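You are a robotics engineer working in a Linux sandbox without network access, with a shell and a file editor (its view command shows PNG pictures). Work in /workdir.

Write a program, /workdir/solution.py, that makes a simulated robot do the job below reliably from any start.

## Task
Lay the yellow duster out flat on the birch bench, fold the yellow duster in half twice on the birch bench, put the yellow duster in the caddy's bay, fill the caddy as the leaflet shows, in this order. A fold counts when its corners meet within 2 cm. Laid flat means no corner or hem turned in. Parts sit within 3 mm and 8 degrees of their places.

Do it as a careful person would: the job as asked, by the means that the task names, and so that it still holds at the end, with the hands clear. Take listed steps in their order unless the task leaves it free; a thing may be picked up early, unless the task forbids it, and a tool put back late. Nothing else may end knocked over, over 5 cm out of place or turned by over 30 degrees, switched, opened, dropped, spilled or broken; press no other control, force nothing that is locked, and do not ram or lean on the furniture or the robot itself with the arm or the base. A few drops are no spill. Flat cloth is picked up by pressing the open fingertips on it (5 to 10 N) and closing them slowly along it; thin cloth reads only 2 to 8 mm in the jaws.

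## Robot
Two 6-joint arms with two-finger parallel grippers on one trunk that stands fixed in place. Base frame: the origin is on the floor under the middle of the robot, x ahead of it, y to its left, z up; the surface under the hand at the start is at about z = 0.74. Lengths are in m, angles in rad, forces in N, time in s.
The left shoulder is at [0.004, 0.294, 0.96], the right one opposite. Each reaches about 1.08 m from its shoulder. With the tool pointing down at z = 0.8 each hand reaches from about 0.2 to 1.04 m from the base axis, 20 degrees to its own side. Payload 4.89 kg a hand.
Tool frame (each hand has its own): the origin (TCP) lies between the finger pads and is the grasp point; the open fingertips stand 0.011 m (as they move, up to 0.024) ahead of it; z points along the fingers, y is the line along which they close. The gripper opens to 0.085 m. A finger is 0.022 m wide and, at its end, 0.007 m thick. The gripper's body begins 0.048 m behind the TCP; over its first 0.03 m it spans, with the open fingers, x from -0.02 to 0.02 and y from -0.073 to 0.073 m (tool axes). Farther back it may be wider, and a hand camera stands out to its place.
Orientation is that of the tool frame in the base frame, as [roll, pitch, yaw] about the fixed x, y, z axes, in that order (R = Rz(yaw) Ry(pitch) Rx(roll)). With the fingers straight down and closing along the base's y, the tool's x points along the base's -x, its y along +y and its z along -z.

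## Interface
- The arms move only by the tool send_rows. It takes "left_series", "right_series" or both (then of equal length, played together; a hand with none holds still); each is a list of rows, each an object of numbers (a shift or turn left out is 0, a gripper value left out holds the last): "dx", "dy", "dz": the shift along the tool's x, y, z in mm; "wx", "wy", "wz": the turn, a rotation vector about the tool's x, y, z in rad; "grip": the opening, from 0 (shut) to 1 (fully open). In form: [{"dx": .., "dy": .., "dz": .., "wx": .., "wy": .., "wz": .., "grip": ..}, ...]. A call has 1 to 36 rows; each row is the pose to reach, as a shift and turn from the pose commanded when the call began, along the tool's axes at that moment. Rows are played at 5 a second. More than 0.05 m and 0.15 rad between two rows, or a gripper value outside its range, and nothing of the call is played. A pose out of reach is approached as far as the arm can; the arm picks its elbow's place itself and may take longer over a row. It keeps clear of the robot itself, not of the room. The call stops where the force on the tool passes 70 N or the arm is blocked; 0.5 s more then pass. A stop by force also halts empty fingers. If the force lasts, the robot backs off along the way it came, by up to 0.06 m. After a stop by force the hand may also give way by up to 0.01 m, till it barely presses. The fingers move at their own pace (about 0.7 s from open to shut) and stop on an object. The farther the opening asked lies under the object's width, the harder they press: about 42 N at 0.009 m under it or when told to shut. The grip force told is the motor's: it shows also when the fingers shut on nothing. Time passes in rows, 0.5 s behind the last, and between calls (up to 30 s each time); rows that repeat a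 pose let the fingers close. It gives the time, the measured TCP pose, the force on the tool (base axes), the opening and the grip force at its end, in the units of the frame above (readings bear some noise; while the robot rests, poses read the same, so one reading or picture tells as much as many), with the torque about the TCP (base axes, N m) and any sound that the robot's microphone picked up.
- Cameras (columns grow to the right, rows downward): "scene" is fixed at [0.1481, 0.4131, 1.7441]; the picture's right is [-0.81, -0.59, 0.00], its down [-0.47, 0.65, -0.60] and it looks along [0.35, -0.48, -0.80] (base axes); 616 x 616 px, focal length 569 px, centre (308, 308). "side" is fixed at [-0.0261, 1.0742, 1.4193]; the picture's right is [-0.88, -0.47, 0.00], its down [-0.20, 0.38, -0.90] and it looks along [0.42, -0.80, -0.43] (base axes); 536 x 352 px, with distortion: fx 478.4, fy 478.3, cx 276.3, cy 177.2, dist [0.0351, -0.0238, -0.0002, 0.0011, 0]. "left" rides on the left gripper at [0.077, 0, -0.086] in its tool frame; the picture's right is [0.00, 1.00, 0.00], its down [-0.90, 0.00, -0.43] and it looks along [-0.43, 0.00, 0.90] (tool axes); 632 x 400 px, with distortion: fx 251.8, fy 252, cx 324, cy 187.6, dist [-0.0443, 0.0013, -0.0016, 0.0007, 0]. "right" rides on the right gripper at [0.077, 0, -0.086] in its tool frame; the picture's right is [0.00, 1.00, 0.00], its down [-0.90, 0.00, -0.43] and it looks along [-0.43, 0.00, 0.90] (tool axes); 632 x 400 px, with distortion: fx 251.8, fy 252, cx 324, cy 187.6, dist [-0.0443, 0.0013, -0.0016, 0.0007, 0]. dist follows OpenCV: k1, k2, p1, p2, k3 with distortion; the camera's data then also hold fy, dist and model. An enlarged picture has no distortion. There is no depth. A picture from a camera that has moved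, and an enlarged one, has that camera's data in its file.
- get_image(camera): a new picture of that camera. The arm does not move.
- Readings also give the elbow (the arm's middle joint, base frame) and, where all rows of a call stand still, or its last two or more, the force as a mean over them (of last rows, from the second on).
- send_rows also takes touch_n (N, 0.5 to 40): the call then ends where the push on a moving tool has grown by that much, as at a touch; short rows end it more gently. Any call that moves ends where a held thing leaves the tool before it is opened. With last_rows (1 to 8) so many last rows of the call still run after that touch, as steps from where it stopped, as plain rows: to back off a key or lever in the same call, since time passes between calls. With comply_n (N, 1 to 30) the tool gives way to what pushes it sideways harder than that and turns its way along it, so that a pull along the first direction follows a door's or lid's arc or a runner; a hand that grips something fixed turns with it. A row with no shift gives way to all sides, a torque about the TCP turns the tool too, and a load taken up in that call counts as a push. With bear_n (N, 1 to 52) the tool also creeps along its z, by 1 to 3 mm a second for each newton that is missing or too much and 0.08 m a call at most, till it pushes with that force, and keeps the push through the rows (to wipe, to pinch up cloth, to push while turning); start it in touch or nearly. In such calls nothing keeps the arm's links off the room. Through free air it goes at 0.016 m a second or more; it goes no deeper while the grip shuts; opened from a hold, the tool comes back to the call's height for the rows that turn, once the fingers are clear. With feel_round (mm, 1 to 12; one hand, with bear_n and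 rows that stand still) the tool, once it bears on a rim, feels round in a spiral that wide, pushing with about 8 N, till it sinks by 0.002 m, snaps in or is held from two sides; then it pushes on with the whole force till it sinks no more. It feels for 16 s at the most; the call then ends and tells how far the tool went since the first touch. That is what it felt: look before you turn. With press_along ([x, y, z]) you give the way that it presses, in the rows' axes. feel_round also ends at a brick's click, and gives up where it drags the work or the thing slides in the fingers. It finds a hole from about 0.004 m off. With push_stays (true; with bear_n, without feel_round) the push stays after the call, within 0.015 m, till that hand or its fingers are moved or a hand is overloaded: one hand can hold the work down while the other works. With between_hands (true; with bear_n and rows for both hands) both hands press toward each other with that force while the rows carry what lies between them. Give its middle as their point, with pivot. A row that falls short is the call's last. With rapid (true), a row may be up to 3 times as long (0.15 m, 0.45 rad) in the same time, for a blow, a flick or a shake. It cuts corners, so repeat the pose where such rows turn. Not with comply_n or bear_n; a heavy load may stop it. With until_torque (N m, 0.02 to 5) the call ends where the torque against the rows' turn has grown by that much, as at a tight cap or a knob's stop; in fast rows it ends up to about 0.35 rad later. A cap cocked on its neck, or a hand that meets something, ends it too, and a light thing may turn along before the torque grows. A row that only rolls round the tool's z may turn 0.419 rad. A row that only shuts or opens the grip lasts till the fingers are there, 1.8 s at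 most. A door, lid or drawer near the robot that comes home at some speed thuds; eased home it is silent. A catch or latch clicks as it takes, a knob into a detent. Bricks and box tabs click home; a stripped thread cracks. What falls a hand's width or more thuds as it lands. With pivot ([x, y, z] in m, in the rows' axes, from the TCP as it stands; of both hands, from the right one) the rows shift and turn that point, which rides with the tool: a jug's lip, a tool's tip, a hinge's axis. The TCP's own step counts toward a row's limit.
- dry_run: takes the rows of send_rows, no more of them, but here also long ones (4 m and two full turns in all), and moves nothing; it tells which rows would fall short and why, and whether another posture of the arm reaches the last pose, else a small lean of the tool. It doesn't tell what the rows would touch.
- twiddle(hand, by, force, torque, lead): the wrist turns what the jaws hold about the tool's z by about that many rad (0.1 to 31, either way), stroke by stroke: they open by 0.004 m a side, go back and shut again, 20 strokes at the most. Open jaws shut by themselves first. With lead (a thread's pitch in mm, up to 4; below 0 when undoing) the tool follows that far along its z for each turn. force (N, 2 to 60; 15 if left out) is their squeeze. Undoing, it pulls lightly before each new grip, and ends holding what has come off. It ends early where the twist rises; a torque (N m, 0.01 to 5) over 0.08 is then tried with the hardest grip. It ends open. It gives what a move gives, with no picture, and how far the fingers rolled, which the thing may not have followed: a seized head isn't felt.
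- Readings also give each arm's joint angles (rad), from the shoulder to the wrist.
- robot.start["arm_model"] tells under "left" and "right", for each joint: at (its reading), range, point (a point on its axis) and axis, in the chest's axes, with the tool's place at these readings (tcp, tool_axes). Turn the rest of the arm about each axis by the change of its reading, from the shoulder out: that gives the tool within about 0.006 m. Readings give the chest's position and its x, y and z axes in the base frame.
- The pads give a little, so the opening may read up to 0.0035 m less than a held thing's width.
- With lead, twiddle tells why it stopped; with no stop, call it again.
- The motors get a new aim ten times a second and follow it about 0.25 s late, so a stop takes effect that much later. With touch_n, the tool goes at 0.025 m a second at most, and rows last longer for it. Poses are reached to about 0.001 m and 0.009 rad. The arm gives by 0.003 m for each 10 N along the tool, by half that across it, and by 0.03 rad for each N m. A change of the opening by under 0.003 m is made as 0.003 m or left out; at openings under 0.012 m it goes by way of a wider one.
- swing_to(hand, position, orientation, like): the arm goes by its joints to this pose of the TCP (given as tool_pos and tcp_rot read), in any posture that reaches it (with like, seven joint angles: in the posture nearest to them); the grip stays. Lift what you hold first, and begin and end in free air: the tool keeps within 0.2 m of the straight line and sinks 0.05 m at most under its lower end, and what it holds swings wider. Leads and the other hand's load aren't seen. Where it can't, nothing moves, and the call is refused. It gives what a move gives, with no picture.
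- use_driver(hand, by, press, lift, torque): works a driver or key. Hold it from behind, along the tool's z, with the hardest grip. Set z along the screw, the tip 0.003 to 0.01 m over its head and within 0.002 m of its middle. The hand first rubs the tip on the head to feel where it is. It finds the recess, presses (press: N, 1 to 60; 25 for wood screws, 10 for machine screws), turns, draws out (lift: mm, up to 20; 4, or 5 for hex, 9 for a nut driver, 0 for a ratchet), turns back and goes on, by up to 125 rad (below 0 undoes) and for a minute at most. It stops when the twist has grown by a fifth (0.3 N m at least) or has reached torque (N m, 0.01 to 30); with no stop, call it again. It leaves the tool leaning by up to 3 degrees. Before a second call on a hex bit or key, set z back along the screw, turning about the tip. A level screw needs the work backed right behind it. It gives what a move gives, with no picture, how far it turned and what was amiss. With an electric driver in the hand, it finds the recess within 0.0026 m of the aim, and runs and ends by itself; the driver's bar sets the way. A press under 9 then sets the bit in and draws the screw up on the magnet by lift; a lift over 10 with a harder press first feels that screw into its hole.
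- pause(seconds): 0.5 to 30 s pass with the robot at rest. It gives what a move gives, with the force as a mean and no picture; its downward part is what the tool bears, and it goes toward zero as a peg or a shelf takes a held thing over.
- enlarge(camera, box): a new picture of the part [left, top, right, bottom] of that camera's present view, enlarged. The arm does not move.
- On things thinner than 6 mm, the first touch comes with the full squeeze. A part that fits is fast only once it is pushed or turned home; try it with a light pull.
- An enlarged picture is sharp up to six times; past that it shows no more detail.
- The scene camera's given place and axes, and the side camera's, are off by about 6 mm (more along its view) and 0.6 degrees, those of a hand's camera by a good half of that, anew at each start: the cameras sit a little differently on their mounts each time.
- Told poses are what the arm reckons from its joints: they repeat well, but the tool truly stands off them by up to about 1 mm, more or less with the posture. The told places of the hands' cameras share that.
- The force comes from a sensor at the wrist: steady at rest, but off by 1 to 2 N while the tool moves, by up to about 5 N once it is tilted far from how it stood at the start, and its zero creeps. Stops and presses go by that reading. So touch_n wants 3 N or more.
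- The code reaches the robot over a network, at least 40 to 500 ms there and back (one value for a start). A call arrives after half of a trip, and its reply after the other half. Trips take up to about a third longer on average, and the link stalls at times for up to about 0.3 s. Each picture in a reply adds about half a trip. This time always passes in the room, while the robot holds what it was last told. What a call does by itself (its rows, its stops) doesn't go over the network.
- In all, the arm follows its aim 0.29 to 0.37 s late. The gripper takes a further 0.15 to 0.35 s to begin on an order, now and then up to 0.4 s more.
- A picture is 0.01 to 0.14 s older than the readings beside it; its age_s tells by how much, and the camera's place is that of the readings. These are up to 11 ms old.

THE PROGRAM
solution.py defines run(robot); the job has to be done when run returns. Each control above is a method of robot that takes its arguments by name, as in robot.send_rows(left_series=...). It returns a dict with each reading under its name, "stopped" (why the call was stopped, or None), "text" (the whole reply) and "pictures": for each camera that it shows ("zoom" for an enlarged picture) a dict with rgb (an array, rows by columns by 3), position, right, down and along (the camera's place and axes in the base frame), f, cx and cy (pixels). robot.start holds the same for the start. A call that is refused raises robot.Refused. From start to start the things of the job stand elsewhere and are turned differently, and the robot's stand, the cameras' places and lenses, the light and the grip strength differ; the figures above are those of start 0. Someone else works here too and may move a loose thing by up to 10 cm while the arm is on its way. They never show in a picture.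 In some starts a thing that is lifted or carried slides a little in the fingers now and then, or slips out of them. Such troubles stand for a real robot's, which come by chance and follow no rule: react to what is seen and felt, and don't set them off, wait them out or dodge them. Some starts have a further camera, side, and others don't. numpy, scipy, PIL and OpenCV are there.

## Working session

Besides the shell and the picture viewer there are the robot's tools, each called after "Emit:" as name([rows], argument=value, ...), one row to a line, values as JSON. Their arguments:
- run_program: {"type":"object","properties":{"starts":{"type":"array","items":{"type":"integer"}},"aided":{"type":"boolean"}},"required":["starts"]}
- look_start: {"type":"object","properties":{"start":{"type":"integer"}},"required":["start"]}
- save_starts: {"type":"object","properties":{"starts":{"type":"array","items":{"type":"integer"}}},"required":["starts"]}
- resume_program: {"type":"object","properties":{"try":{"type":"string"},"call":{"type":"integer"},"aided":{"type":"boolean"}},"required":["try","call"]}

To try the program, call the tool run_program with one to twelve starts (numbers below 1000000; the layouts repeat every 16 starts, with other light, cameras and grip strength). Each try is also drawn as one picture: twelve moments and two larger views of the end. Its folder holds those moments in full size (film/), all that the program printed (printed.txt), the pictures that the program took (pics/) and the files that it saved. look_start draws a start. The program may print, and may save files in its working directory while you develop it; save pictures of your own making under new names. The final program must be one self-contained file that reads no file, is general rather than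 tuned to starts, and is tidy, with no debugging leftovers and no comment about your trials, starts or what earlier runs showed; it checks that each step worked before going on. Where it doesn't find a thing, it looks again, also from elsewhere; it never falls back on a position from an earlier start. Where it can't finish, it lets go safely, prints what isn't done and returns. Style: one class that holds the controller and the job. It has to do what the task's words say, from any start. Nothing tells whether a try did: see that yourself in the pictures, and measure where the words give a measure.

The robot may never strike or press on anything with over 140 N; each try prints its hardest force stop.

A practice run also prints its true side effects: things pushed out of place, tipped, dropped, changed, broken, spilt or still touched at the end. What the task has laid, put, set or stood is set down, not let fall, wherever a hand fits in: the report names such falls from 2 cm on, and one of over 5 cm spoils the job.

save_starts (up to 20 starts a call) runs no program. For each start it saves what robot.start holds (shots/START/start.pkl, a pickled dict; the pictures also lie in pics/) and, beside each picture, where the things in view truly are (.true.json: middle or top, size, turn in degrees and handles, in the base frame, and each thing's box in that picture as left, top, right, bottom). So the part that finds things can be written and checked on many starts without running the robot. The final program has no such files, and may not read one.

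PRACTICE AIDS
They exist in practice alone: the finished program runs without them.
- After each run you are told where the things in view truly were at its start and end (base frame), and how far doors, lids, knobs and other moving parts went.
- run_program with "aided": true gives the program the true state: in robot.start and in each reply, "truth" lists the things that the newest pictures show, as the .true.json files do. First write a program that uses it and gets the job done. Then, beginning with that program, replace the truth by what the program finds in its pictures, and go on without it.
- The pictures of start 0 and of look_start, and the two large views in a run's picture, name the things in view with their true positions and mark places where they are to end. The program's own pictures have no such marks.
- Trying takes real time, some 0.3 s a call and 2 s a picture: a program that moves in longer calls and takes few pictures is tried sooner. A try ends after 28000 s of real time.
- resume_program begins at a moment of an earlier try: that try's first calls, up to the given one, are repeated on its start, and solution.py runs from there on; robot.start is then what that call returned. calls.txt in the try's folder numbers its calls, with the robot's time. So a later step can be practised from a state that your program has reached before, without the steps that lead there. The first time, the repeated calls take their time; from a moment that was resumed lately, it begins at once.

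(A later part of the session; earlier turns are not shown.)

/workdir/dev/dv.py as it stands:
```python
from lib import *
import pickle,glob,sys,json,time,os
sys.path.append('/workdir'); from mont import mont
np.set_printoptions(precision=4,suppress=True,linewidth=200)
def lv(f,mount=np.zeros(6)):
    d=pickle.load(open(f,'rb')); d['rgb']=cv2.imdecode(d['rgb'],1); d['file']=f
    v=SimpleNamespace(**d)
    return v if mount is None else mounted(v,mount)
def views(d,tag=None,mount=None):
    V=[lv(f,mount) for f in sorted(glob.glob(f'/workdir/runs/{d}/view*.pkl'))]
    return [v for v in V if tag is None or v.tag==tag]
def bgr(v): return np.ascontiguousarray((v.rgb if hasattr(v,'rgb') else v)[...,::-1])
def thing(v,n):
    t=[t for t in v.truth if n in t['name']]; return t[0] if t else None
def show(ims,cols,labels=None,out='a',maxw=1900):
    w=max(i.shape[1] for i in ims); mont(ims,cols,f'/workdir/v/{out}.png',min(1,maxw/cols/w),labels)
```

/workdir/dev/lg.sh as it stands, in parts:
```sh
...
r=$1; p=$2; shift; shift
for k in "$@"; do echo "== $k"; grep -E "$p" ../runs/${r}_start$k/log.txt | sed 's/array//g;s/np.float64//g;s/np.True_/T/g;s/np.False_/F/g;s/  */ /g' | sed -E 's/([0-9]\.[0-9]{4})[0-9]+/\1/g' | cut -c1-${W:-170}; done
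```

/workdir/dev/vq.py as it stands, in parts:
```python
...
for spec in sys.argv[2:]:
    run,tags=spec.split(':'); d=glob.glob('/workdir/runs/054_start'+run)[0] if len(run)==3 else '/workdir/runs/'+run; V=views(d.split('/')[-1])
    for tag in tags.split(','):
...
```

Emit:
run_program(starts=[148,150,151,152,154,155,156,157,159,161,162,163], aided=true)

```text
start 148: the program ran to its end; ended at 406 s after 184 calls; force stops 0; side effects: none; picture: runs/055_start148/film.png
truly, at the start (base frame, m): yellow duster middle [0.628, 0.272, 0.755], its own corners [[0.626, 0.248, 0.741], [0.516, 0.257, 0.743], [0.605, 0.319, 0.77], [0.721, 0.241, 0.741]], 23% lying open; birch bench top [0.785, 0.02, 0.74], turned 90.0 degrees; caddy's bay top [0.65, 0.024, 0.747], turned -85.0 degrees; finishing caddy middle [0.583, 0.018, 0.754], turned -85.0 degrees; pine stain bottle middle [0.497, -0.31, 0.783], turned -16.0 degrees; cherry stain bottle middle [0.541, -0.235, 0.783], turned 113.0 degrees; mahogany stain bottle middle [0.59, -0.37, 0.783], turned 111.0 degrees; walnut stain bottle middle [0.632, -0.239, 0.783], turned -135.0 degrees; ebony stain bottle middle [0.699, -0.226, 0.783], turned 118.0 degrees; clear wax jar middle [0.496, -0.376, 0.772], turned -92.0 degrees; dark wax jar middle [0.632, -0.315, 0.772], turned -17.0 degrees; gilt cream jar middle [0.563, -0.314, 0.772], turned -92.0 degrees; stubby wax brush middle [0.704, -0.287, 0.81], turned -92.0 degrees; stubby wax brush middle [0.702, -0.351, 0.81], turned -92.0 degrees; stain board middle [0.598, -0.315, 0.756], turned -92.0 degrees
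truly, at the end (base frame, m): yellow duster middle [0.647, 0.031, 0.75], its own corners [[0.59, -0.04, 0.748], [0.59, -0.028, 0.748], [0.587, -0.043, 0.752], [0.59, -0.044, 0.748]], 26% lying open; birch bench top [0.785, 0.02, 0.74], turned 90.0 degrees; caddy's bay top [0.65, 0.024, 0.747], turned -85.0 degrees; finishing caddy middle [0.583, 0.018, 0.754], turned -85.0 degrees; pine stain bottle middle [0.497, -0.31, 0.783], turned -16.0 degrees; cherry stain bottle middle [0.541, -0.235, 0.783], turned 113.0 degrees; mahogany stain bottle middle [0.59, -0.37, 0.783], turned 111.0 degrees; walnut stain bottle middle [0.632, -0.239, 0.783], turned -135.0 degrees; ebony stain bottle middle [0.699, -0.226, 0.783], turned 118.0 degrees; clear wax jar middle [0.496, -0.376, 0.772], turned -92.0 degrees; dark wax jar middle [0.632, -0.315, 0.772], turned -17.0 degrees; gilt cream jar middle [0.563, -0.314, 0.772], turned -92.0 degrees; stubby wax brush middle [0.704, -0.287, 0.81], turned -92.0 degrees; stubby wax brush middle [0.702, -0.351, 0.81], turned -92.0 degrees; stain board middle [0.598, -0.315, 0.756], turned -92.0 degrees
Not done: the pine stain bottle isn't in its socket; the cherry stain bottle isn't in its socket; the mahogany stain bottle isn't in its socket; the walnut stain bottle isn't in its socket; the ebony stain bottle isn't in its socket; the clear wax jar isn't in its socket; the dark wax jar isn't in its socket; the gilt cream jar isn't in its socket; the first brush isn't in its socket; the second brush isn't in its socket.

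start 150: the program ran to its end; ended at 575 s after 245 calls; force stops 0; side effects: none; picture: runs/055_start150/film.png
truly, at the start (base frame, m): yellow duster middle [0.546, 0.308, 0.755], its own corners [[0.557, 0.287, 0.741], [0.465, 0.302, 0.77], [0.462, 0.249, 0.755], [0.666, 0.28, 0.741]], 31% lying open; birch bench top [0.685, 0.07, 0.74], turned 90.0 degrees; caddy's bay top [0.553, 0.011, 0.747], turned -99.0 degrees; finishing caddy middle [0.487, 0.022, 0.754], turned -99.0 degrees; pine stain bottle middle [0.443, -0.336, 0.783], turned -147.0 degrees; cherry stain bottle middle [0.532, -0.347, 0.783], turned 83.0 degrees; mahogany stain bottle middle [0.301, -0.175, 0.752], turned -97.0 degrees; walnut stain bottle middle [0.347, -0.28, 0.783], turned -76.0 degrees; ebony stain bottle middle [0.435, -0.182, 0.783], turned -122.0 degrees; clear wax jar middle [0.343, -0.344, 0.772], turned 28.0 degrees; dark wax jar middle [0.506, -0.255, 0.772], turned 28.0 degrees; gilt cream jar middle [0.42, -0.249, 0.772], turned 124.0 degrees; stubby wax brush middle [0.58, -0.238, 0.81], turned -90.0 degrees; stubby wax brush middle [0.58, -0.302, 0.81], turned -90.0 degrees; stain board middle [0.475, -0.27, 0.756], turned -90.0 degrees; caddy leaflet middle [0.816, 0.001, 0.873], turned -82.0 degrees
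truly, at the end (base frame, m): yellow duster middle [0.551, 0.029, 0.756], its own corners [[0.498, -0.042, 0.748], [0.486, -0.023, 0.75], [0.481, -0.017, 0.75], [0.497, -0.037, 0.75]], 24% lying open; birch bench top [0.685, 0.07, 0.74], turned 90.0 degrees; caddy's bay top [0.553, 0.011, 0.747], turned -99.0 degrees; finishing caddy middle [0.487, 0.022, 0.754], turned -99.0 degrees; pine stain bottle middle [0.443, -0.336, 0.783], turned -147.0 degrees; cherry stain bottle middle [0.532, -0.347, 0.783], turned 83.0 degrees; mahogany stain bottle middle [0.301, -0.175, 0.752], turned -97.0 degrees; walnut stain bottle middle [0.347, -0.28, 0.783], turned -76.0 degrees; ebony stain bottle middle [0.435, -0.182, 0.783], turned -122.0 degrees; clear wax jar middle [0.343, -0.344, 0.772], turned 28.0 degrees; dark wax jar middle [0.506, -0.255, 0.772], turned 28.0 degrees; gilt cream jar middle [0.42, -0.249, 0.772], turned 124.0 degrees; stubby wax brush middle [0.58, -0.238, 0.81], turned -90.0 degrees; stubby wax brush middle [0.58, -0.302, 0.81], turned -90.0 degrees; stain board middle [0.475, -0.27, 0.756], turned -90.0 degrees; teal t-shirt middle [0.653, 0.595, 0.774], its own corners (two of the hem, then the upper outer ends) [[0.722, 0.595, 0.742], [0.666, 0.595, 0.741], [0.625, 0.689, 0.741], [0.712, 0.513, 0.745]], the middle of its top edge [0.562, 0.601, 0.741], 21% lying open
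Not done: the duster isn't laid flat; the duster isn't folded; the duster isn't folded a second time; the duster isn't in the bay; the pine stain bottle isn't in its socket; the cherry stain bottle isn't in its socket; the mahogany stain bottle isn't in its socket; the walnut stain bottle isn't in its socket; the ebony stain bottle isn't in its socket; the clear wax jar isn't in its socket; the dark wax jar isn't in its socket; the gilt cream jar isn't in its socket; the first brush isn't in its socket; the second brush isn't in its socket.

start 151: the program ran to its end; ended at 440 s after 210 calls; force stops 0; side effects: none; picture: runs/055_start151/film.png
truly, at the start (base frame, m): yellow duster middle [0.557, 0.267, 0.754], its own corners [[0.544, 0.231, 0.741], [0.465, 0.274, 0.741], [0.482, 0.222, 0.767], [0.705, 0.248, 0.741]], 32% lying open; birch bench top [0.735, 0.07, 0.74], turned 90.0 degrees; caddy's bay top [0.479, -0.004, 0.747], turned 86.0 degrees; finishing caddy middle [0.546, -0.008, 0.754], turned 86.0 degrees; pine stain bottle middle [0.636, -0.186, 0.783], turned 86.0 degrees; cherry stain bottle middle [0.554, -0.137, 0.765], turned -174.0 degrees; mahogany stain bottle middle [0.574, -0.237, 0.783], turned -46.0 degrees; walnut stain bottle middle [0.682, -0.415, 0.752], turned -1.0 degrees; ebony stain bottle middle [0.483, -0.297, 0.783], turned 103.0 degrees; clear wax jar middle [0.492, -0.196, 0.772], turned -109.0 degrees; dark wax jar middle [0.559, -0.344, 0.772], turned -10.0 degrees; gilt cream jar middle [0.347, -0.201, 0.759], turned 86.0 degrees; stubby wax brush middle [0.637, -0.238, 0.81], turned -92.0 degrees; stubby wax brush middle [0.635, -0.302, 0.81], turned -92.0 degrees; stain board middle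 [0.531, -0.267, 0.756], turned -92.0 degrees; caddy leaflet middle [0.861, 0.074, 0.873], turned -86.0 degrees
truly, at the end (base frame, m): yellow duster middle [0.478, -0.016, 0.753], its own corners [[0.425, 0.054, 0.753], [0.413, 0.054, 0.756], [0.413, 0.051, 0.756], [0.421, 0.039, 0.748]], 26% lying open; birch bench top [0.735, 0.07, 0.74], turned 90.0 degrees; caddy's bay top [0.479, -0.004, 0.747], turned 86.0 degrees; finishing caddy middle [0.546, -0.008, 0.754], turned 86.0 degrees; pine stain bottle middle [0.636, -0.186, 0.783], turned 86.0 degrees; cherry stain bottle middle [0.554, -0.137, 0.765], turned -174.0 degrees; mahogany stain bottle middle [0.574, -0.237, 0.783], turned -46.0 degrees; walnut stain bottle middle [0.682, -0.415, 0.752], turned -1.0 degrees; ebony stain bottle middle [0.483, -0.297, 0.783], turned 103.0 degrees; clear wax jar middle [0.492, -0.196, 0.772], turned -109.0 degrees; dark wax jar middle [0.559, -0.344, 0.772], turned -10.0 degrees; gilt cream jar middle [0.347, -0.201, 0.759], turned 86.0 degrees; stubby wax brush middle [0.637, -0.238, 0.81], turned -92.0 degrees; stubby wax brush middle [0.635, -0.302, 0.81], turned -92.0 degrees; stain board middle [0.531, -0.267, 0.756], turned -92.0 degrees
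Not done: the pine stain bottle isn't in its socket; the cherry stain bottle isn't in its socket; the mahogany stain bottle isn't in its socket; the walnut stain bottle isn't in its socket; the ebony stain bottle isn't in its socket; the clear wax jar isn't in its socket; the dark wax jar isn't in its socket; the gilt cream jar isn't in its socket; the first brush isn't in its socket; the second brush isn't in its socket.

start 152: the program ran to its end; ended at 438 s after 174 calls; force stops 0; side effects: none; picture: runs/055_start152/film.png
truly, at the start (base frame, m): yellow duster middle [0.491, 0.196, 0.756], its own corners [[0.501, 0.173, 0.751], [0.404, 0.172, 0.764], [0.41, 0.18, 0.758], [0.625, 0.194, 0.741]], 27% lying open; birch bench top [0.735, -0.03, 0.74], turned 90.0 degrees; caddy's bay top [0.549, -0.137, 0.747], turned -173.0 degrees; finishing caddy middle [0.541, -0.07, 0.754], turned -173.0 degrees; pine stain bottle middle [0.647, -0.507, 0.752], turned 5.0 degrees; cherry stain bottle middle [0.652, -0.28, 0.783], turned 148.0 degrees; mahogany stain bottle middle [0.487, -0.347, 0.783], turned 131.0 degrees; walnut stain bottle middle [0.508, -0.299, 0.783], turned -49.0 degrees; ebony stain bottle middle [0.562, -0.372, 0.783], turned -19.0 degrees; clear wax jar middle [0.391, -0.518, 0.759], turned 180.0 degrees; dark wax jar middle [0.488, -0.465, 0.772], turned 72.0 degrees; gilt cream jar middle [0.413, -0.377, 0.772], turned -62.0 degrees; stubby wax brush middle [0.63, -0.338, 0.81], turned -90.0 degrees; stubby wax brush middle [0.63, -0.402, 0.81], turned -90.0 degrees; stain board middle [0.525, -0.37, 0.756], turned -90.0 degrees; caddy leaflet middle [0.857, -0.029, 0.873], turned -81.0 degrees
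truly, at the end (base frame, m): yellow duster middle [0.498, 0.292, 0.741], its own corners [[0.38, 0.441, 0.741], [0.651, 0.406, 0.741], [0.615, 0.135, 0.741], [0.35, 0.173, 0.741]], 97% lying open; birch bench top [0.735, -0.03, 0.74], turned 90.0 degrees; caddy's bay top [0.549, -0.137, 0.747], turned -173.0 degrees; finishing caddy middle [0.541, -0.07, 0.754], turned -173.0 degrees; pine stain bottle middle [0.647, -0.507, 0.752], turned 5.0 degrees; cherry stain bottle middle [0.652, -0.28, 0.783], turned 148.0 degrees; mahogany stain bottle middle [0.487, -0.347, 0.783], turned 131.0 degrees; walnut stain bottle middle [0.508, -0.299, 0.783], turned -49.0 degrees; ebony stain bottle middle [0.562, -0.372, 0.783], turned -19.0 degrees; clear wax jar middle [0.391, -0.518, 0.759], turned 180.0 degrees; dark wax jar middle [0.488, -0.465, 0.772], turned 72.0 degrees; gilt cream jar middle [0.413, -0.377, 0.772], turned -62.0 degrees; stubby wax brush middle [0.63, -0.338, 0.81], turned -90.0 degrees; stubby wax brush middle [0.63, -0.402, 0.81], turned -90.0 degrees; stain board middle [0.525, -0.37, 0.756], turned -90.0 degrees; teal t-shirt middle [0.703, 0.495, 0.774], its own corners (two of the hem, then the upper outer ends) [[0.772, 0.495, 0.742], [0.716, 0.495, 0.741], [0.675, 0.589, 0.741], [0.762, 0.413, 0.745]], the middle of its top edge [0.61, 0.504, 0.742], 21% lying open
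Not done: the duster isn't folded; the duster isn't folded a second time; the duster isn't in the bay; the pine stain bottle isn't in its socket; the cherry stain bottle isn't in its socket; the mahogany stain bottle isn't in its socket; the walnut stain bottle isn't in its socket; the ebony stain bottle isn't in its socket; the clear wax jar isn't in its socket; the dark wax jar isn't in its socket; the gilt cream jar isn't in its socket; the first brush isn't in its socket; the second brush isn't in its socket.

start 154: the program ran to its end; ended at 412 s after 160 calls; force stops 0; side effects: none; picture: runs/055_start154/film.png
truly, at the start (base frame, m): yellow duster middle [0.517, 0.228, 0.756], its own corners [[0.521, 0.203, 0.744], [0.434, 0.223, 0.741], [0.528, 0.167, 0.766], [0.654, 0.203, 0.741]], 29% lying open; birch bench top [0.685, 0.02, 0.74], turned 90.0 degrees; caddy's bay top [0.417, -0.087, 0.747], turned 176.0 degrees; finishing caddy middle [0.421, -0.02, 0.754], turned 176.0 degrees; pine stain bottle middle [0.391, -0.357, 0.783], turned -82.0 degrees; cherry stain bottle middle [0.453, -0.412, 0.783], turned 93.0 degrees; mahogany stain bottle middle [0.458, -0.261, 0.783], turned -150.0 degrees; walnut stain bottle middle [0.558, -0.407, 0.783], turned 169.0 degrees; ebony stain bottle middle [0.488, -0.342, 0.783], turned -11.0 degrees; clear wax jar middle [0.376, -0.414, 0.772], turned 133.0 degrees; dark wax jar middle [0.593, -0.254, 0.772], turned -109.0 degrees; gilt cream jar middle [0.348, -0.249, 0.772], turned -50.0 degrees; stubby wax brush middle [0.583, -0.304, 0.81], turned -93.0 degrees; stubby wax brush middle [0.58, -0.368, 0.81], turned -93.0 degrees; caddy leaflet middle [0.786, 0.079, 0.873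], turned -83.0 degrees; stain board middle [0.477, -0.331, 0.756], turned -93.0 degrees
truly, at the end (base frame, m): yellow duster middle [0.46, 0.352, 0.744], its own corners [[0.546, 0.206, 0.742], [0.581, 0.465, 0.742], [0.337, 0.486, 0.741], [0.322, 0.277, 0.741]], 77% lying open; birch bench top [0.685, 0.02, 0.74], turned 90.0 degrees; caddy's bay top [0.417, -0.087, 0.747], turned 176.0 degrees; finishing caddy middle [0.421, -0.02, 0.754], turned 176.0 degrees; pine stain bottle middle [0.391, -0.357, 0.783], turned -82.0 degrees; cherry stain bottle middle [0.453, -0.412, 0.783], turned 93.0 degrees; mahogany stain bottle middle [0.458, -0.261, 0.783], turned -150.0 degrees; walnut stain bottle middle [0.558, -0.407, 0.783], turned 169.0 degrees; ebony stain bottle middle [0.488, -0.342, 0.783], turned -11.0 degrees; clear wax jar middle [0.376, -0.414, 0.772], turned 133.0 degrees; dark wax jar middle [0.593, -0.254, 0.772], turned -109.0 degrees; gilt cream jar middle [0.348, -0.249, 0.772], turned -50.0 degrees; stubby wax brush middle [0.583, -0.304, 0.81], turned -93.0 degrees; stubby wax brush middle [0.58, -0.368, 0.81], turned -93.0 degrees; stain board middle [0.477, -0.331, 0.756], turned -93.0 degrees; teal t-shirt middle [0.653, 0.545, 0.774], its own corners (two of the hem, then the upper outer ends) [[0.722, 0.545, 0.742], [0.666, 0.545, 0.741], [0.625, 0.639, 0.741], [0.712, 0.463, 0.745]], the middle of its top edge [0.56, 0.556, 0.742], 21% lying open
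Not done: the duster isn't laid flat; the duster isn't folded; the duster isn't folded a second time; the duster isn't in the bay; the pine stain bottle isn't in its socket; the cherry stain bottle isn't in its socket; the mahogany stain bottle isn't in its socket; the walnut stain bottle isn't in its socket; the ebony stain bottle isn't in its socket; the clear wax jar isn't in its socket; the dark wax jar isn't in its socket; the gilt cream jar isn't in its socket; the first brush isn't in its socket; the second brush isn't in its socket.

start 155: the program ran to its end; ended at 300 s after 115 calls; force stops 0; side effects: none; picture: runs/055_start155/film.png
truly, at the start (base frame, m): yellow duster middle [0.528, 0.302, 0.753], its own corners [[0.513, 0.263, 0.741], [0.453, 0.31, 0.741], [0.585, 0.351, 0.744], [0.662, 0.277, 0.741]], 25% lying open; birch bench top [0.685, 0.07, 0.74], turned 90.0 degrees; caddy's bay top [0.551, -0.002, 0.747], turned -94.0 degrees; finishing caddy middle [0.484, 0.004, 0.754], turned -94.0 degrees; pine stain bottle middle [0.568, -0.349, 0.783], turned 7.0 degrees; cherry stain bottle middle [0.529, -0.309, 0.783], turned 73.0 degrees; mahogany stain bottle middle [0.429, -0.133, 0.752], turned -179.0 degrees; walnut stain bottle middle [0.476, -0.353, 0.783], turned -165.0 degrees; ebony stain bottle middle [0.517, -0.166, 0.783], turned 54.0 degrees; clear wax jar middle [0.513, -0.24, 0.772], turned -127.0 degrees; dark wax jar middle [0.286, -0.265, 0.759], turned -88.0 degrees; gilt cream jar middle [0.43, -0.216, 0.772], turned -108.0 degrees; stubby wax brush middle [0.568, -0.231, 0.81], turned -89.0 degrees; stubby wax brush middle [0.57, -0.295, 0.81], turned -89.0 degrees; caddy leaflet middle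 [0.777, -0.007, 0.873], turned -88.0 degrees; stain board middle [0.464, -0.266, 0.756], turned -89.0 degrees
truly, at the end (base frame, m): yellow duster middle [0.49, 0.335, 0.744], its own corners [[0.487, 0.391, 0.743], [0.536, 0.191, 0.741], [0.358, 0.225, 0.741], [0.389, 0.41, 0.741]], 59% lying open; birch bench top [0.685, 0.07, 0.74], turned 90.0 degrees; caddy's bay top [0.551, -0.002, 0.747], turned -94.0 degrees; finishing caddy middle [0.484, 0.004, 0.754], turned -94.0 degrees; pine stain bottle middle [0.568, -0.349, 0.783], turned 7.0 degrees; cherry stain bottle middle [0.529, -0.309, 0.783], turned 73.0 degrees; mahogany stain bottle middle [0.429, -0.133, 0.752], turned -179.0 degrees; walnut stain bottle middle [0.476, -0.353, 0.783], turned -165.0 degrees; ebony stain bottle middle [0.517, -0.166, 0.783], turned 54.0 degrees; clear wax jar middle [0.513, -0.24, 0.772], turned -127.0 degrees; dark wax jar middle [0.286, -0.265, 0.759], turned -88.0 degrees; gilt cream jar middle [0.43, -0.216, 0.772], turned -108.0 degrees; stubby wax brush middle [0.568, -0.231, 0.81], turned -89.0 degrees; stubby wax brush middle [0.57, -0.295, 0.81], turned -89.0 degrees; stain board middle [0.464, -0.266, 0.756], turned -89.0 degrees; teal t-shirt middle [0.654, 0.595, 0.774], its own corners (two of the hem, then the upper outer ends) [[0.723, 0.595, 0.742], [0.666, 0.595, 0.741], [0.625, 0.689, 0.741], [0.713, 0.513, 0.745]], the middle of its top edge [0.563, 0.6, 0.741], 21% lying open
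Not done: the duster isn't laid flat; the duster isn't folded; the duster isn't folded a second time; the duster isn't in the bay; the pine stain bottle isn't in its socket; the cherry stain bottle isn't in its socket; the mahogany stain bottle isn't in its socket; the walnut stain bottle isn't in its socket; the ebony stain bottle isn't in its socket; the clear wax jar isn't in its socket; the dark wax jar isn't in its socket; the gilt cream jar isn't in its socket; the first brush isn't in its socket; the second brush isn't in its socket.

start 156: the program ran to its end; ended at 356 s after 131 calls; force stops 0; side effects: none; picture: runs/055_start156/film.png
truly, at the start (base frame, m): yellow duster middle [0.584, 0.229, 0.755], its own corners [[0.583, 0.206, 0.754], [0.502, 0.213, 0.741], [0.584, 0.167, 0.746], [0.725, 0.217, 0.741]], 27% lying open; birch bench top [0.785, 0.02, 0.74], turned 90.0 degrees; caddy's bay top [0.632, 0.006, 0.747], turned -86.0 degrees; finishing caddy middle [0.565, 0.001, 0.754], turned -86.0 degrees; pine stain bottle middle [0.52, -0.235, 0.783], turned -125.0 degrees; cherry stain bottle middle [0.611, -0.417, 0.783], turned -132.0 degrees; mahogany stain bottle middle [0.404, -0.246, 0.752], turned -87.0 degrees; walnut stain bottle middle [0.547, -0.318, 0.783], turned -106.0 degrees; ebony stain bottle middle [0.707, -0.391, 0.783], turned -41.0 degrees; clear wax jar middle [0.457, -0.322, 0.772], turned -129.0 degrees; dark wax jar middle [0.633, -0.228, 0.772], turned 153.0 degrees; gilt cream jar middle [0.629, -0.332, 0.772], turned -144.0 degrees; stubby wax brush middle [0.679, -0.285, 0.81], turned -87.0 degrees; stubby wax brush middle [0.682, -0.349, 0.81], turned -87.0 degrees; stain board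 middle [0.576, -0.322, 0.756], turned -87.0 degrees; caddy leaflet middle [0.928, -0.005, 0.873], turned -85.0 degrees
truly, at the end (base frame, m): yellow duster middle [0.577, 0.221, 0.742], its own corners [[0.711, 0.295, 0.754], [0.718, 0.099, 0.745], [0.447, 0.091, 0.741], [0.447, 0.279, 0.745]], 82% lying open; birch bench top [0.785, 0.02, 0.74], turned 90.0 degrees; caddy's bay top [0.63, -0.007, 0.747], turned -88.0 degrees; finishing caddy middle [0.563, -0.009, 0.754], turned -88.0 degrees; pine stain bottle middle [0.52, -0.235, 0.783], turned -125.0 degrees; cherry stain bottle middle [0.611, -0.417, 0.783], turned -132.0 degrees; mahogany stain bottle middle [0.404, -0.246, 0.752], turned -87.0 degrees; walnut stain bottle middle [0.547, -0.318, 0.783], turned -106.0 degrees; ebony stain bottle middle [0.707, -0.391, 0.783], turned -41.0 degrees; clear wax jar middle [0.457, -0.322, 0.772], turned -129.0 degrees; dark wax jar middle [0.633, -0.228, 0.772], turned 153.0 degrees; gilt cream jar middle [0.629, -0.332, 0.772], turned -144.0 degrees; stubby wax brush middle [0.679, -0.285, 0.81], turned -87.0 degrees; stubby wax brush middle [0.682, -0.349, 0.81], turned -87.0 degrees; stain board middle [0.576, -0.322, 0.756], turned -87.0 degrees
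Not done: the duster isn't laid flat; the duster isn't folded; the duster isn't folded a second time; the duster isn't in the bay; the pine stain bottle isn't in its socket; the cherry stain bottle isn't in its socket; the mahogany stain bottle isn't in its socket; the walnut stain bottle isn't in its socket; the ebony stain bottle isn't in its socket; the clear wax jar isn't in its socket; the dark wax jar isn't in its socket; the gilt cream jar isn't in its socket; the first brush isn't in its socket; the second brush isn't in its socket.

start 157: the program ran to its end; ended at 331 s after 127 calls; force stops 0; side effects: none; picture: runs/055_start157/film.png
truly, at the start (base frame, m): yellow duster middle [0.498, 0.248, 0.759], its own corners [[0.512, 0.235, 0.741], [0.418, 0.231, 0.741], [0.429, 0.172, 0.748], [0.63, 0.217, 0.741]], 31% lying open; birch bench top [0.735, 0.02, 0.74], turned 90.0 degrees; caddy's bay top [0.571, 0.089, 0.747], turned -35.0 degrees; finishing caddy middle [0.532, 0.035, 0.754], turned -35.0 degrees; pine stain bottle middle [0.349, -0.236, 0.752], turned -91.0 degrees; cherry stain bottle middle [0.456, -0.35, 0.783], turned -90.0 degrees; mahogany stain bottle middle [0.493, -0.315, 0.783], turned 179.0 degrees; walnut stain bottle middle [0.408, -0.319, 0.783], turned -178.0 degrees; ebony stain bottle middle [0.456, -0.227, 0.783], turned 2.0 degrees; clear wax jar middle [0.394, -0.378, 0.772], turned -23.0 degrees; dark wax jar middle [0.52, -0.369, 0.772], turned -146.0 degrees; gilt cream jar middle [0.649, -0.392, 0.772], turned 92.0 degrees; stubby wax brush middle [0.63, -0.288, 0.81], turned -90.0 degrees; stubby wax brush middle [0.63, -0.352, 0.81], turned -90.0 degrees; stain board middle [0.525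, -0.32, 0.756], turned -90.0 degrees; caddy leaflet middle [0.858, 0.037, 0.873], turned -91.0 degrees
truly, at the end (base frame, m): yellow duster middle [0.443, 0.408, 0.741], its own corners [[0.537, 0.295, 0.742], [0.491, 0.508, 0.741], [0.319, 0.508, 0.708], [0.344, 0.248, 0.741]], 85% lying open; birch bench top [0.735, 0.02, 0.74], turned 90.0 degrees; caddy's bay top [0.553, 0.081, 0.747], turned -47.0 degrees; finishing caddy middle [0.504, 0.035, 0.754], turned -47.0 degrees; pine stain bottle middle [0.349, -0.236, 0.752], turned -91.0 degrees; cherry stain bottle middle [0.456, -0.35, 0.783], turned -90.0 degrees; mahogany stain bottle middle [0.493, -0.315, 0.783], turned 179.0 degrees; walnut stain bottle middle [0.408, -0.319, 0.783], turned -178.0 degrees; ebony stain bottle middle [0.456, -0.227, 0.783], turned 2.0 degrees; clear wax jar middle [0.394, -0.378, 0.772], turned -23.0 degrees; dark wax jar middle [0.52, -0.369, 0.772], turned -146.0 degrees; gilt cream jar middle [0.649, -0.392, 0.772], turned 92.0 degrees; stubby wax brush middle [0.63, -0.288, 0.81], turned -90.0 degrees; stubby wax brush middle [0.63, -0.352, 0.81], turned -90.0 degrees; stain board middle [0.525, -0.32, 0.756], turned -90.0 degrees
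Not done: the duster isn't laid flat; the duster isn't folded; the duster isn't folded a second time; the duster isn't in the bay; the pine stain bottle isn't in its socket; the cherry stain bottle isn't in its socket; the mahogany stain bottle isn't in its socket; the walnut stain bottle isn't in its socket; the ebony stain bottle isn't in its socket; the clear wax jar isn't in its socket; the dark wax jar isn't in its socket; the gilt cream jar isn't in its socket; the first brush isn't in its socket; the second brush isn't in its socket.

start 159: the program ran to its end; ended at 434 s after 200 calls; force stops 0; side effects: none; picture: runs/055_start159/film.png
truly, at the start (base frame, m): yellow duster middle [0.599, 0.35, 0.756], its own corners [[0.588, 0.31, 0.741], [0.511, 0.343, 0.741], [0.551, 0.268, 0.773], [0.739, 0.335, 0.741]], 29% lying open; birch bench top [0.735, 0.07, 0.74], turned 90.0 degrees; caddy's bay top [0.602, 0.043, 0.747], turned -99.0 degrees; finishing caddy middle [0.536, 0.053, 0.754], turned -99.0 degrees; pine stain bottle middle [0.648, -0.205, 0.783], turned -121.0 degrees; cherry stain bottle middle [0.427, -0.345, 0.783], turned 84.0 degrees; mahogany stain bottle middle [0.4, -0.224, 0.783], turned 73.0 degrees; walnut stain bottle middle [0.562, -0.301, 0.783], turned -120.0 degrees; ebony stain bottle middle [0.549, -0.364, 0.783], turned -178.0 degrees; clear wax jar middle [0.39, -0.279, 0.772], turned -5.0 degrees; dark wax jar middle [0.555, -0.193, 0.772], turned 19.0 degrees; gilt cream jar middle [0.481, -0.27, 0.772], turned -93.0 degrees; stubby wax brush middle [0.622, -0.245, 0.81], turned -93.0 degrees; stubby wax brush middle [0.619, -0.309, 0.81], turned -93.0 degrees; stain board middle [0.516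, -0.272, 0.756], turned -93.0 degrees; caddy leaflet middle [0.857, 0.058, 0.873], turned -98.0 degrees
truly, at the end (base frame, m): yellow duster middle [0.517, 0.373, 0.743], its own corners [[0.662, 0.335, 0.741], [0.389, 0.297, 0.741], [0.389, 0.301, 0.742], [0.65, 0.33, 0.745]], 48% lying open; birch bench top [0.735, 0.07, 0.74], turned 90.0 degrees; caddy's bay top [0.602, 0.04, 0.747], turned -98.0 degrees; finishing caddy middle [0.536, 0.049, 0.754], turned -98.0 degrees; pine stain bottle middle [0.648, -0.205, 0.783], turned -121.0 degrees; cherry stain bottle middle [0.427, -0.345, 0.783], turned 84.0 degrees; mahogany stain bottle middle [0.4, -0.224, 0.783], turned 73.0 degrees; walnut stain bottle middle [0.562, -0.301, 0.783], turned -120.0 degrees; ebony stain bottle middle [0.549, -0.364, 0.783], turned -178.0 degrees; clear wax jar middle [0.39, -0.279, 0.772], turned -5.0 degrees; dark wax jar middle [0.555, -0.193, 0.772], turned 19.0 degrees; gilt cream jar middle [0.481, -0.27, 0.772], turned -93.0 degrees; stubby wax brush middle [0.622, -0.245, 0.81], turned -93.0 degrees; stubby wax brush middle [0.619, -0.309, 0.81], turned -93.0 degrees; stain board middle [0.516, -0.272, 0.756], turned -93.0 degrees
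Not done: the duster isn't laid flat; the duster isn't folded; the duster isn't folded a second time; the duster isn't in the bay; the pine stain bottle isn't in its socket; the cherry stain bottle isn't in its socket; the mahogany stain bottle isn't in its socket; the walnut stain bottle isn't in its socket; the ebony stain bottle isn't in its socket; the clear wax jar isn't in its socket; the dark wax jar isn't in its socket; the gilt cream jar isn't in its socket; the first brush isn't in its socket; the second brush isn't in its socket.

start 161: the program ran to its end; ended at 483 s after 194 calls; force stops 0; side effects: none; picture: runs/055_start161/film.png
truly, at the start (base frame, m): yellow duster middle [0.619, 0.317, 0.757], its own corners [[0.61, 0.281, 0.741], [0.542, 0.321, 0.741], [0.64, 0.234, 0.753], [0.755, 0.308, 0.741]], 28% lying open; birch bench top [0.785, 0.07, 0.74], turned 90.0 degrees; caddy's bay top [0.663, -0.039, 0.747], turned -93.0 degrees; finishing caddy middle [0.596, -0.035, 0.754], turned -93.0 degrees; pine stain bottle middle [0.392, -0.202, 0.752], turned -85.0 degrees; cherry stain bottle middle [0.599, -0.264, 0.783], turned -96.0 degrees; mahogany stain bottle middle [0.449, -0.282, 0.783], turned 129.0 degrees; walnut stain bottle middle [0.746, -0.178, 0.752], turned -89.0 degrees; ebony stain bottle middle [0.479, -0.238, 0.783], turned -180.0 degrees; clear wax jar middle [0.476, -0.42, 0.759], turned -3.0 degrees; dark wax jar middle [0.569, -0.336, 0.772], turned 140.0 degrees; gilt cream jar middle [0.648, -0.364, 0.772], turned 82.0 degrees; stubby wax brush middle [0.68, -0.238, 0.81], turned -90.0 degrees; stubby wax brush middle [0.68, -0.302, 0.81], turned -90.0 degrees; caddy leaflet middle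 [0.906, 0.075, 0.873], turned -86.0 degrees; stain board middle [0.575, -0.27, 0.756], turned -90.0 degrees
truly, at the end (base frame, m): yellow duster middle [0.55, 0.287, 0.742], its own corners [[0.653, 0.144, 0.741], [0.693, 0.406, 0.741], [0.425, 0.433, 0.745], [0.408, 0.161, 0.741]], 96% lying open; birch bench top [0.785, 0.07, 0.74], turned 90.0 degrees; caddy's bay top [0.663, -0.039, 0.747], turned -93.0 degrees; finishing caddy middle [0.596, -0.035, 0.754], turned -93.0 degrees; pine stain bottle middle [0.392, -0.202, 0.752], turned -85.0 degrees; cherry stain bottle middle [0.599, -0.264, 0.783], turned -96.0 degrees; mahogany stain bottle middle [0.449, -0.282, 0.783], turned 129.0 degrees; walnut stain bottle middle [0.746, -0.178, 0.752], turned -89.0 degrees; ebony stain bottle middle [0.479, -0.238, 0.783], turned -180.0 degrees; clear wax jar middle [0.476, -0.42, 0.759], turned -3.0 degrees; dark wax jar middle [0.569, -0.336, 0.772], turned 140.0 degrees; gilt cream jar middle [0.648, -0.364, 0.772], turned 82.0 degrees; stubby wax brush middle [0.68, -0.238, 0.81], turned -90.0 degrees; stubby wax brush middle [0.68, -0.302, 0.81], turned -90.0 degrees; stain board middle [0.575, -0.27, 0.756], turned -90.0 degrees
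Not done: the duster isn't laid flat; the duster isn't folded; the duster isn't folded a second time; the duster isn't in the bay; the pine stain bottle isn't in its socket; the cherry stain bottle isn't in its socket; the mahogany stain bottle isn't in its socket; the walnut stain bottle isn't in its socket; the ebony stain bottle isn't in its socket; the clear wax jar isn't in its socket; the dark wax jar isn't in its socket; the gilt cream jar isn't in its socket; the first brush isn't in its socket; the second brush isn't in its socket.

start 162: the program ran to its end; ended at 552 s after 213 calls; force stops 0; side effects: none; picture: runs/055_start162/film.png
truly, at the start (base frame, m): yellow duster middle [0.564, 0.318, 0.753], its own corners [[0.543, 0.283, 0.741], [0.468, 0.325, 0.741], [0.623, 0.28, 0.764], [0.702, 0.315, 0.741]], 28% lying open; birch bench top [0.685, 0.07, 0.74], turned 90.0 degrees; caddy's bay top [0.538, 0.026, 0.747], turned -83.0 degrees; finishing caddy middle [0.471, 0.018, 0.754], turned -83.0 degrees; pine stain bottle middle [0.307, -0.283, 0.752], turned 90.0 degrees; cherry stain bottle middle [0.645, -0.187, 0.752], turned 89.0 degrees; mahogany stain bottle middle [0.5, -0.176, 0.783], turned -108.0 degrees; walnut stain bottle middle [0.643, -0.343, 0.752], turned 88.0 degrees; ebony stain bottle middle [0.427, -0.267, 0.783], turned 143.0 degrees; clear wax jar middle [0.353, -0.224, 0.772], turned -81.0 degrees; dark wax jar middle [0.485, -0.339, 0.772], turned -111.0 degrees; gilt cream jar middle [0.513, -0.24, 0.772], turned -21.0 degrees; stubby wax brush middle [0.58, -0.238, 0.81], turned -90.0 degrees; stubby wax brush middle [0.58, -0.302, 0.81], turned -90.0 degrees; caddy leaflet middle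 [0.812, 0.062, 0.873], turned -85.0 degrees; stain board middle [0.475, -0.27, 0.756], turned -90.0 degrees
truly, at the end (base frame, m): yellow duster middle [0.385, 0.679, 0.743], its own corners [[0.32, 0.613, 0.745], [0.318, 0.62, 0.741], [0.321, 0.612, 0.747], [0.322, 0.614, 0.746]], 27% lying open; birch bench top [0.685, 0.07, 0.74], turned 90.0 degrees; caddy's bay top [0.538, 0.026, 0.747], turned -83.0 degrees; finishing caddy middle [0.471, 0.018, 0.754], turned -83.0 degrees; pine stain bottle middle [0.307, -0.283, 0.752], turned 90.0 degrees; cherry stain bottle middle [0.645, -0.187, 0.752], turned 89.0 degrees; mahogany stain bottle middle [0.5, -0.176, 0.783], turned -108.0 degrees; walnut stain bottle middle [0.643, -0.343, 0.752], turned 88.0 degrees; ebony stain bottle middle [0.427, -0.267, 0.783], turned 143.0 degrees; clear wax jar middle [0.353, -0.224, 0.772], turned -81.0 degrees; dark wax jar middle [0.485, -0.339, 0.772], turned -111.0 degrees; gilt cream jar middle [0.513, -0.24, 0.772], turned -21.0 degrees; stubby wax brush middle [0.58, -0.238, 0.81], turned -90.0 degrees; stubby wax brush middle [0.58, -0.302, 0.81], turned -90.0 degrees; stain board middle [0.475, -0.27, 0.756], turned -90.0 degrees; teal t-shirt middle [0.653, 0.595, 0.774], its own corners (two of the hem, then the upper outer ends) [[0.722, 0.595, 0.742], [0.666, 0.595, 0.741], [0.625, 0.689, 0.741], [0.712, 0.513, 0.745]], the middle of its top edge [0.562, 0.601, 0.741], 21% lying open
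Not done: the duster isn't in the bay; the pine stain bottle isn't in its socket; the cherry stain bottle isn't in its socket; the mahogany stain bottle isn't in its socket; the walnut stain bottle isn't in its socket; the ebony stain bottle isn't in its socket; the clear wax jar isn't in its socket; the dark wax jar isn't in its socket; the gilt cream jar isn't in its socket; the first brush isn't in its socket; the second brush isn't in its socket.

start 163: the program ran to its end; ended at 629 s after 262 calls; force stops 0; side effects: none; picture: runs/055_start163/film.png
truly, at the start (base frame, m): yellow duster middle [0.637, 0.338, 0.758], its own corners [[0.622, 0.298, 0.741], [0.554, 0.331, 0.741], [0.678, 0.313, 0.776], [0.766, 0.309, 0.741]], 25% lying open; birch bench top [0.785, 0.07, 0.74], turned 90.0 degrees; caddy's bay top [0.643, -0.033, 0.747], turned -92.0 degrees; finishing caddy middle [0.576, -0.031, 0.754], turned -92.0 degrees; pine stain bottle middle [0.556, -0.332, 0.783], turned -113.0 degrees; cherry stain bottle middle [0.585, -0.413, 0.752], turned 0.0 degrees; mahogany stain bottle middle [0.475, -0.228, 0.783], turned 139.0 degrees; walnut stain bottle middle [0.524, -0.416, 0.752], turned -7.0 degrees; ebony stain bottle middle [0.407, -0.277, 0.752], turned -90.0 degrees; clear wax jar middle [0.406, -0.405, 0.759], turned -25.0 degrees; dark wax jar middle [0.748, -0.401, 0.759], turned -132.0 degrees; gilt cream jar middle [0.54, -0.27, 0.772], turned -90.0 degrees; stubby wax brush middle [0.68, -0.238, 0.81], turned -90.0 degrees; stubby wax brush middle [0.68, -0.302, 0.81], turned -90.0 degrees; stain board middle [0.575, -0.27, 0.756], turned -90.0 degrees
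truly, at the end (base frame, m): yellow duster middle [0.487, 0.682, 0.742], its own corners [[0.422, 0.616, 0.753], [0.427, 0.614, 0.751], [0.425, 0.623, 0.742], [0.42, 0.619, 0.741]], 27% lying open; birch bench top [0.785, 0.07, 0.74], turned 90.0 degrees; caddy's bay top [0.643, -0.033, 0.747], turned -92.0 degrees; finishing caddy middle [0.576, -0.031, 0.754], turned -92.0 degrees; pine stain bottle middle [0.556, -0.332, 0.783], turned -113.0 degrees; cherry stain bottle middle [0.585, -0.413, 0.752], turned 0.0 degrees; mahogany stain bottle middle [0.475, -0.228, 0.783], turned 139.0 degrees; walnut stain bottle middle [0.524, -0.416, 0.752], turned -7.0 degrees; ebony stain bottle middle [0.407, -0.277, 0.752], turned -90.0 degrees; clear wax jar middle [0.406, -0.405, 0.759], turned -25.0 degrees; dark wax jar middle [0.748, -0.401, 0.759], turned -132.0 degrees; gilt cream jar middle [0.54, -0.27, 0.772], turned -90.0 degrees; stubby wax brush middle [0.68, -0.238, 0.81], turned -90.0 degrees; stubby wax brush middle [0.68, -0.302, 0.81], turned -90.0 degrees; stain board middle [0.575, -0.27, 0.756], turned -90.0 degrees
Not done: the duster isn't in the bay; the pine stain bottle isn't in its socket; the cherry stain bottle isn't in its socket; the mahogany stain bottle isn't in its socket; the walnut stain bottle isn't in its socket; the ebony stain bottle isn't in its socket; the clear wax jar isn't in its socket; the dark wax jar isn't in its socket; the gilt cream jar isn't in its socket; the first brush isn't in its socket; the second brush isn't in its socket.
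```

```bash
cd /workdir/dev; timeout 60 python3 -u sm.py 055 40 | sed 's/\[[0-9]* [0-9]*\] RESULT.*//' | grep .; for n in 148 150 151 152 154 155 156 157 159 161 162 163; do echo -n "$n: "; grep -h "WALL" ../runs/055_start$n/log.txt | awk '{printf "%d/%d ", $4, $6}' | awk '{print $1, $(NF-1), $NF, NF}' | tr '\n' ' '; grep -h "zero\|slid " ../runs/055_start$n/log.txt | sed 's/np.float64//g' | awk 'NR%3==1' | sed 's/^\[[0-9]* //; s/\(\.[0-9]\)[0-9]*/\1/g; s/[()]//g' | tr '\n' ' ' | cut -c1-220; echo; done
```

```text
148 turn=0: #0:.23 E #1:.77 d0 E #2:.96[.969 g9 k1]/S1 F #3:.51[h9 g6]/S2 s #4:.51[h17 g4]/S2 G #5:.27[h6 q10 t15 g2]/S3 s #6:.27[h5 q9 t10 g3]/S3 B #7:.26[h12 q16 t24 g3]/S4 
150 turn=.4: #0:.31 E #1:.92 E #2:.94[.944 g28 k26] E #3:.95[.950 g12 k-9]/S1 !row 4 (left hand): the held t t*2 #4:.96[.959 g6 k-10]/S1 t #5:.97[.965 g6 k-6]/S1 F #6:.50[h6 g3]/S2 s #7:.53[h6 g3]/S2 G #8:.26[h4 q14 t18 g5]/S3 s #9:.26[h5 q14 t14 g5]/S3 B #10:.24[h8 q30 t51 g25] 
151 turn=.4: #0:.32 E #1:.86 D #2:.95[.947 g9 k12]/S1 !row 4 (left hand): the held t t t0 #3:.95[.944 g8 k10]/S1 t #4:.96[.957 g8 k5]/S1 F #5:.49[h5 g3]/S2 s #6:.50[h5 g5]/S2 G #7:.27[h22 q35 t19 g6]/S3 s #8:.26[h22 q35 t18 g7]/S3 B #9:.26[h16 q19 t39 g11]/S4 
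152 turn=0: #0:.27 E #1:.53 X #2:.79 d0 h0 E #3:.79 D #4:.79 E #5:.97[.962 g11 k14]/S1 t*2 #6:.97[.971 g5 k5]/S1 
154 turn=0: #0:.29 E #1:.59 E (0,3,0,2) (0,0)*2 #2:.59 E #3:.92[.922 g23 k34] D #4:.94[.944 g26 k28] E #5:.77 
155 turn=0: #0:.25 E (2,8,2,6) #1:.30 X #2:.67 E #3:.59 
156 turn=.4: #0:.27 E #1:.62 X #2:.79 d0 E #3:.81 D #4:.82 
157 turn=.4: #0:.31 E (9,2,9,2) (9,9) (8,8) #1:.66 E #2:.85 E #3:.85 
159 turn=0: #0:.29 E #1:.87 D #2:.95[.957 g7 k-24]/S1 t0 t #3:.95[.951 g8 k-17]/S1 t #4:.96[.965 g8 k-9]/S1 F !right hand out of reach, approached as f #5:.50[h8 g5]/S2 s #6:.51[h11 g4]/S2 G #7:.26[h17 q25 t23 g9] E !row 6 (right hand): the held  (4,8,2,0) #8:.48[h14 g17] 
161 turn=.4: #0:.28 E #1:.59 E #2:.70 E #3:.83 D #4:.83 H E #5:.95[.953 g33 k-34] d0 E #6:.96[.962 g15 k-7] 
162 turn=0: #0:.28 X #1:.53 X (2,1,2,1) #2:.71 E #3:.90 E #4:.98[.976 g5 k8]/S1 F #5:.52[h10 g3]/S2 s #6:.51[h10 g9]/S2 G #7:.26[h9 q10 t13 g3]/S3 s #8:.27[h8 q10 t11 g3]/S3 
163 turn=.4: #0:.25 E (8,2,8,2) (9,9) #1:.81 H E #2:.87 D #3:.89 H E #4:.96[.959 g12 k7]/S1 t*2 #5:.98[.974 g6 k5]/S1 F #6:.50[h5 g3]/S2 s #7:.51[h7 g8]/S2 G #8:.27[h6 q14 t16 g3]/S3 s #9:.27[h6 q13 t13 g4]/S3 
148: 132/8 1641/22 2015/23 8 96] zero [0.7, -1.3] 270] slid -0.1 [ 0.2 -2.2  5.7] 

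150: 130/9 2338/27 2739/28 11 105] zero [-0.4, 1.8] 379] zero [0.3, 0.1] 

151: 133/8 1436/19 1821/21 10 96] zero [0.3, 1.5] 304] slid 0.4 [-0.4 -2.5  5. ] 

152: 155/9 1775/46 1957/48 7 106] zero [-0.2, 0.8] 304] slid 0.1 [ 0.8 -1.4  5. ] 

154: 144/8 1562/19 1974/22 6 112] zero [0.4, -0.2] 210] zero [0.0, -0.0] 362] zero [-1.1, 1.1] 

155: 148/9 1001/17 1550/20 4 112] zero [0.3, 0.2] 

156: 151/9 1423/46 1523/47 5 110] zero [0.4, -0.4] 329] slid 0.7 [-0.4  2.   5.1] 

157: 142/9 1142/28 1597/42 4 105] zero [-0.9, -0.4] 206] zero [1.0, -0.4] 

159: 148/8 1263/19 1968/22 9 95] zero [0.8, -1.5] 297] slid 0.4 [ 0.6 -2.3  6.2] 

161: 148/9 1852/35 2218/44 7 108] zero [0.2, 0.4] 290] slid -0.5 [-0.2 -1.3  4.7] 434] zero [0.0, -0.5] 

162: 156/8 2492/24 2611/25 9 113] zero [0.7, 0.1] 260] zero [-0.3, 1.0] 447] slid -0.1 [ 0.7 -1.6  5.1] 

163: 151/9 2484/53 2578/54 10 105] zero [0.1, -0.0] 205] slid 0.0 [ 1.  -2.1  6.6] 336] slid -0.1 [-1.2  1.8  6.6] 536] slid 0.4 [ 0.9 -2.4  7.1] 
```

```bash
cd /workdir/dev; sed -i 's#runs/054_start#runs/055_start#' vq.py; timeout 100 python3 -u vq.py 6 151:6,pwideit6,pheldit6,plaidit6,7,8 159:6,pwideit6,pheldit6,plaidit6,7,7 150:9,pwideit9,pheldit9,pbayit9,10,10 151:8,pwideit8,pheldit8,pbayit8,9,9 148:6,pwideit6,pheldit6,pbayit6,7,7; cd ../runs; for n in 148 150 151 159 162 163; do echo == $n; grep -E " C |pinched|plan (G|B)" 055_start$n/log.txt | awk '/plan G/{k=14} k>0 {print; k--}' | grep -v "plan " | cut -d' ' -f3- | cut -c1-110 | sed 's/tips//; s/  */ /g'; done
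```

```text
== 148
C wide (49,-253,4) (52,-250,1) (50,22,-7) (56,22,9) [89. -7. -6.] w 54.3
pinched [0.0019, 0.0019]
C held (47,-245,4) (50,-242,1) (51,29,16) (53,25,18) [89. 10. 6.] w 1.9
C laid (47,-245,2) (50,-242,1) (47,-247,25) (50,-245,22) [ 86. -230. 12.] w 1.9
C it5 (47,-245,2) (49,-242,1) (46,-251,5) (50,-251,1) [ 170. -132. 193.] w 85.1
C it6 (48,-105,2) (51,-103,1) (48,-111,5) (51,-112,1) [171. 6. 193.] w 85.1
C wide (48,-105,2) (51,-103,1) (48,-111,5) (51,-112,1) [115. -10. -2.] w 65.4
pinched [0.0042, 0.0042]
C held (48,-98,2) (51,-96,1) (48,-100,5) (51,-103,2) [115. 10. 6.] w 4.2
C bay (216,-716,8) (216,-704,8) (213,-719,12) (216,-719,8) [ 271. -603. 19.] w 4.2
C it7 (216,-716,8) (216,-704,8) (213,-719,12) (216,-720,8) [ 330. -593. 200.] w 85.1
== 150
C wide (49,23,4) (46,-249,8) (44,-250,8) (49,22,-2) [87. -7. -6.] w 54.2
pinched [0.0021, 0.0021]
C held (50,25,18) (44,-242,8) (43,-244,8) (49,28,11) [87. 10. 6.] w 2.1
C laid (50,-251,18) (44,-242,8) (43,-244,8) (48,-248,23) [ 86. -231. 12.] w 2.1
C it8 (49,-254,1) (43,-242,3) (42,-245,3) (46,-252,3) [ 169. -137. 193.] w 85.1
C it9 (52,-112,1) (46,-100,3) (46,-103,3) (49,-109,4) [171. 6. 193.] w 85.1
C wide (52,-112,1) (46,-100,3) (46,-103,3) (49,-109,4) [115. -10. -2.] w 65.1
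pinched [0.0032, 0.0032]
C held (53,-99,1) (46,-89,3) (45,-91,2) (50,-94,5) [115. 10. 6.] w 3.2
C bay (224,-771,8) (210,-753,10) (205,-748,10) (222,-767,10) [ 286. -666. 19.] w 3.2
== 151
C wide (46,17,-7) (49,-253,2) (49,-248,1) (48,19,-9) [88. -7. -6.] w 54.1
pinched [0.0024, 0.0024]
C held (48,31,8) (47,-245,2) (47,-240,1) (52,32,6) [87. 10. 6.] w 2.4
C laid (71,-259,9) (47,-244,2) (47,-240,1) (52,-241,29) [ 91. -228. 12.] w 2.4
C it7 (74,-259,12) (47,-245,2) (47,-240,1) (54,-251,11) [ 172. -135. 193.] w 84.8
C it8 (73,-116,13) (45,-102,2) (46,-98,1) (52,-109,11) [173. 6. 193.] w 84.8
C wide (73,-116,13) (45,-102,2) (46,-98,1) (52,-109,11) [116. -10. -2.] w 64.8
pinched [0.0035, 0.0035]
C held (74,-102,15) (45,-93,2) (46,-89,1) (52,-96,10) [116. 10. 6.] w 3.5
C bay (102,-674,14) (90,-674,18) (89,-676,18) (97,-689,8) [ 151. -780. 19.] w 3.2
C it9 (101,-674,13) (89,-674,16) (89,-677,16) (97,-689,8) [ 213. -696. 200.] w 85.1
== 159
C wide (48,27,1) (50,-242,1) (53,-249,2) (50,22,-9) [89. -7. -6.] w 54.4
pinched [0.0019, 0.0019]
C held (48,30,21) (49,-235,1) (51,-243,2) (53,33,2) [89. 10. 6.] w 1.9
C laid (65,-259,6) (48,-236,2) (51,-242,2) (55,-232,38) [ 90. -227. 12.] w 1.9
pinched [0.0036, 0.0076] [0.0019, 0.0] None ['left', 'right']
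pinched [0.0024] [0.0024] None ['right']
== 162
C wide (48,-253,4) (46,-244,1) (49,24,-12) (52,22,-7) [89. -7. -6.] w 53.9
pinched [0.002, 0.002]
C held (46,-247,4) (45,-239,1) (49,32,12) (50,22,17) [89. 10. 6.] w 2.0
C laid (46,-247,6) (45,-239,1) (47,-245,22) (49,-243,15) [ 87. -224. 12.] w 2.0
C it7 (46,-247,4) (45,-239,1) (47,-247,6) (48,-246,6) [ 170. -126. 193.] w 85.3
C it8 (48,-113,5) (46,-106,1) (49,-114,7) (50,-112,6) [172. 6. 193.] w 85.3
== 163
C wide (47,22,-10) (52,23,-7) (52,-247,2) (46,-250,1) [88. -7. -6.] w 54.4
pinched [0.002, 0.002]
C held (49,32,11) (51,29,19) (51,-240,2) (45,-243,1) [88. 10. 6.] w 2.0
C laid (48,-239,31) (51,-241,26) (51,-240,2) (45,-243,1) [ 88. -225. 12.] w 2.0
C it8 (48,-248,13) (52,-250,11) (50,-240,2) (45,-243,1) [ 171. -130. 193.] w 85.1
C it9 (46,-108,13) (51,-110,11) (49,-101,2) (44,-105,1) [171. 5. 193.] w 85.1
```

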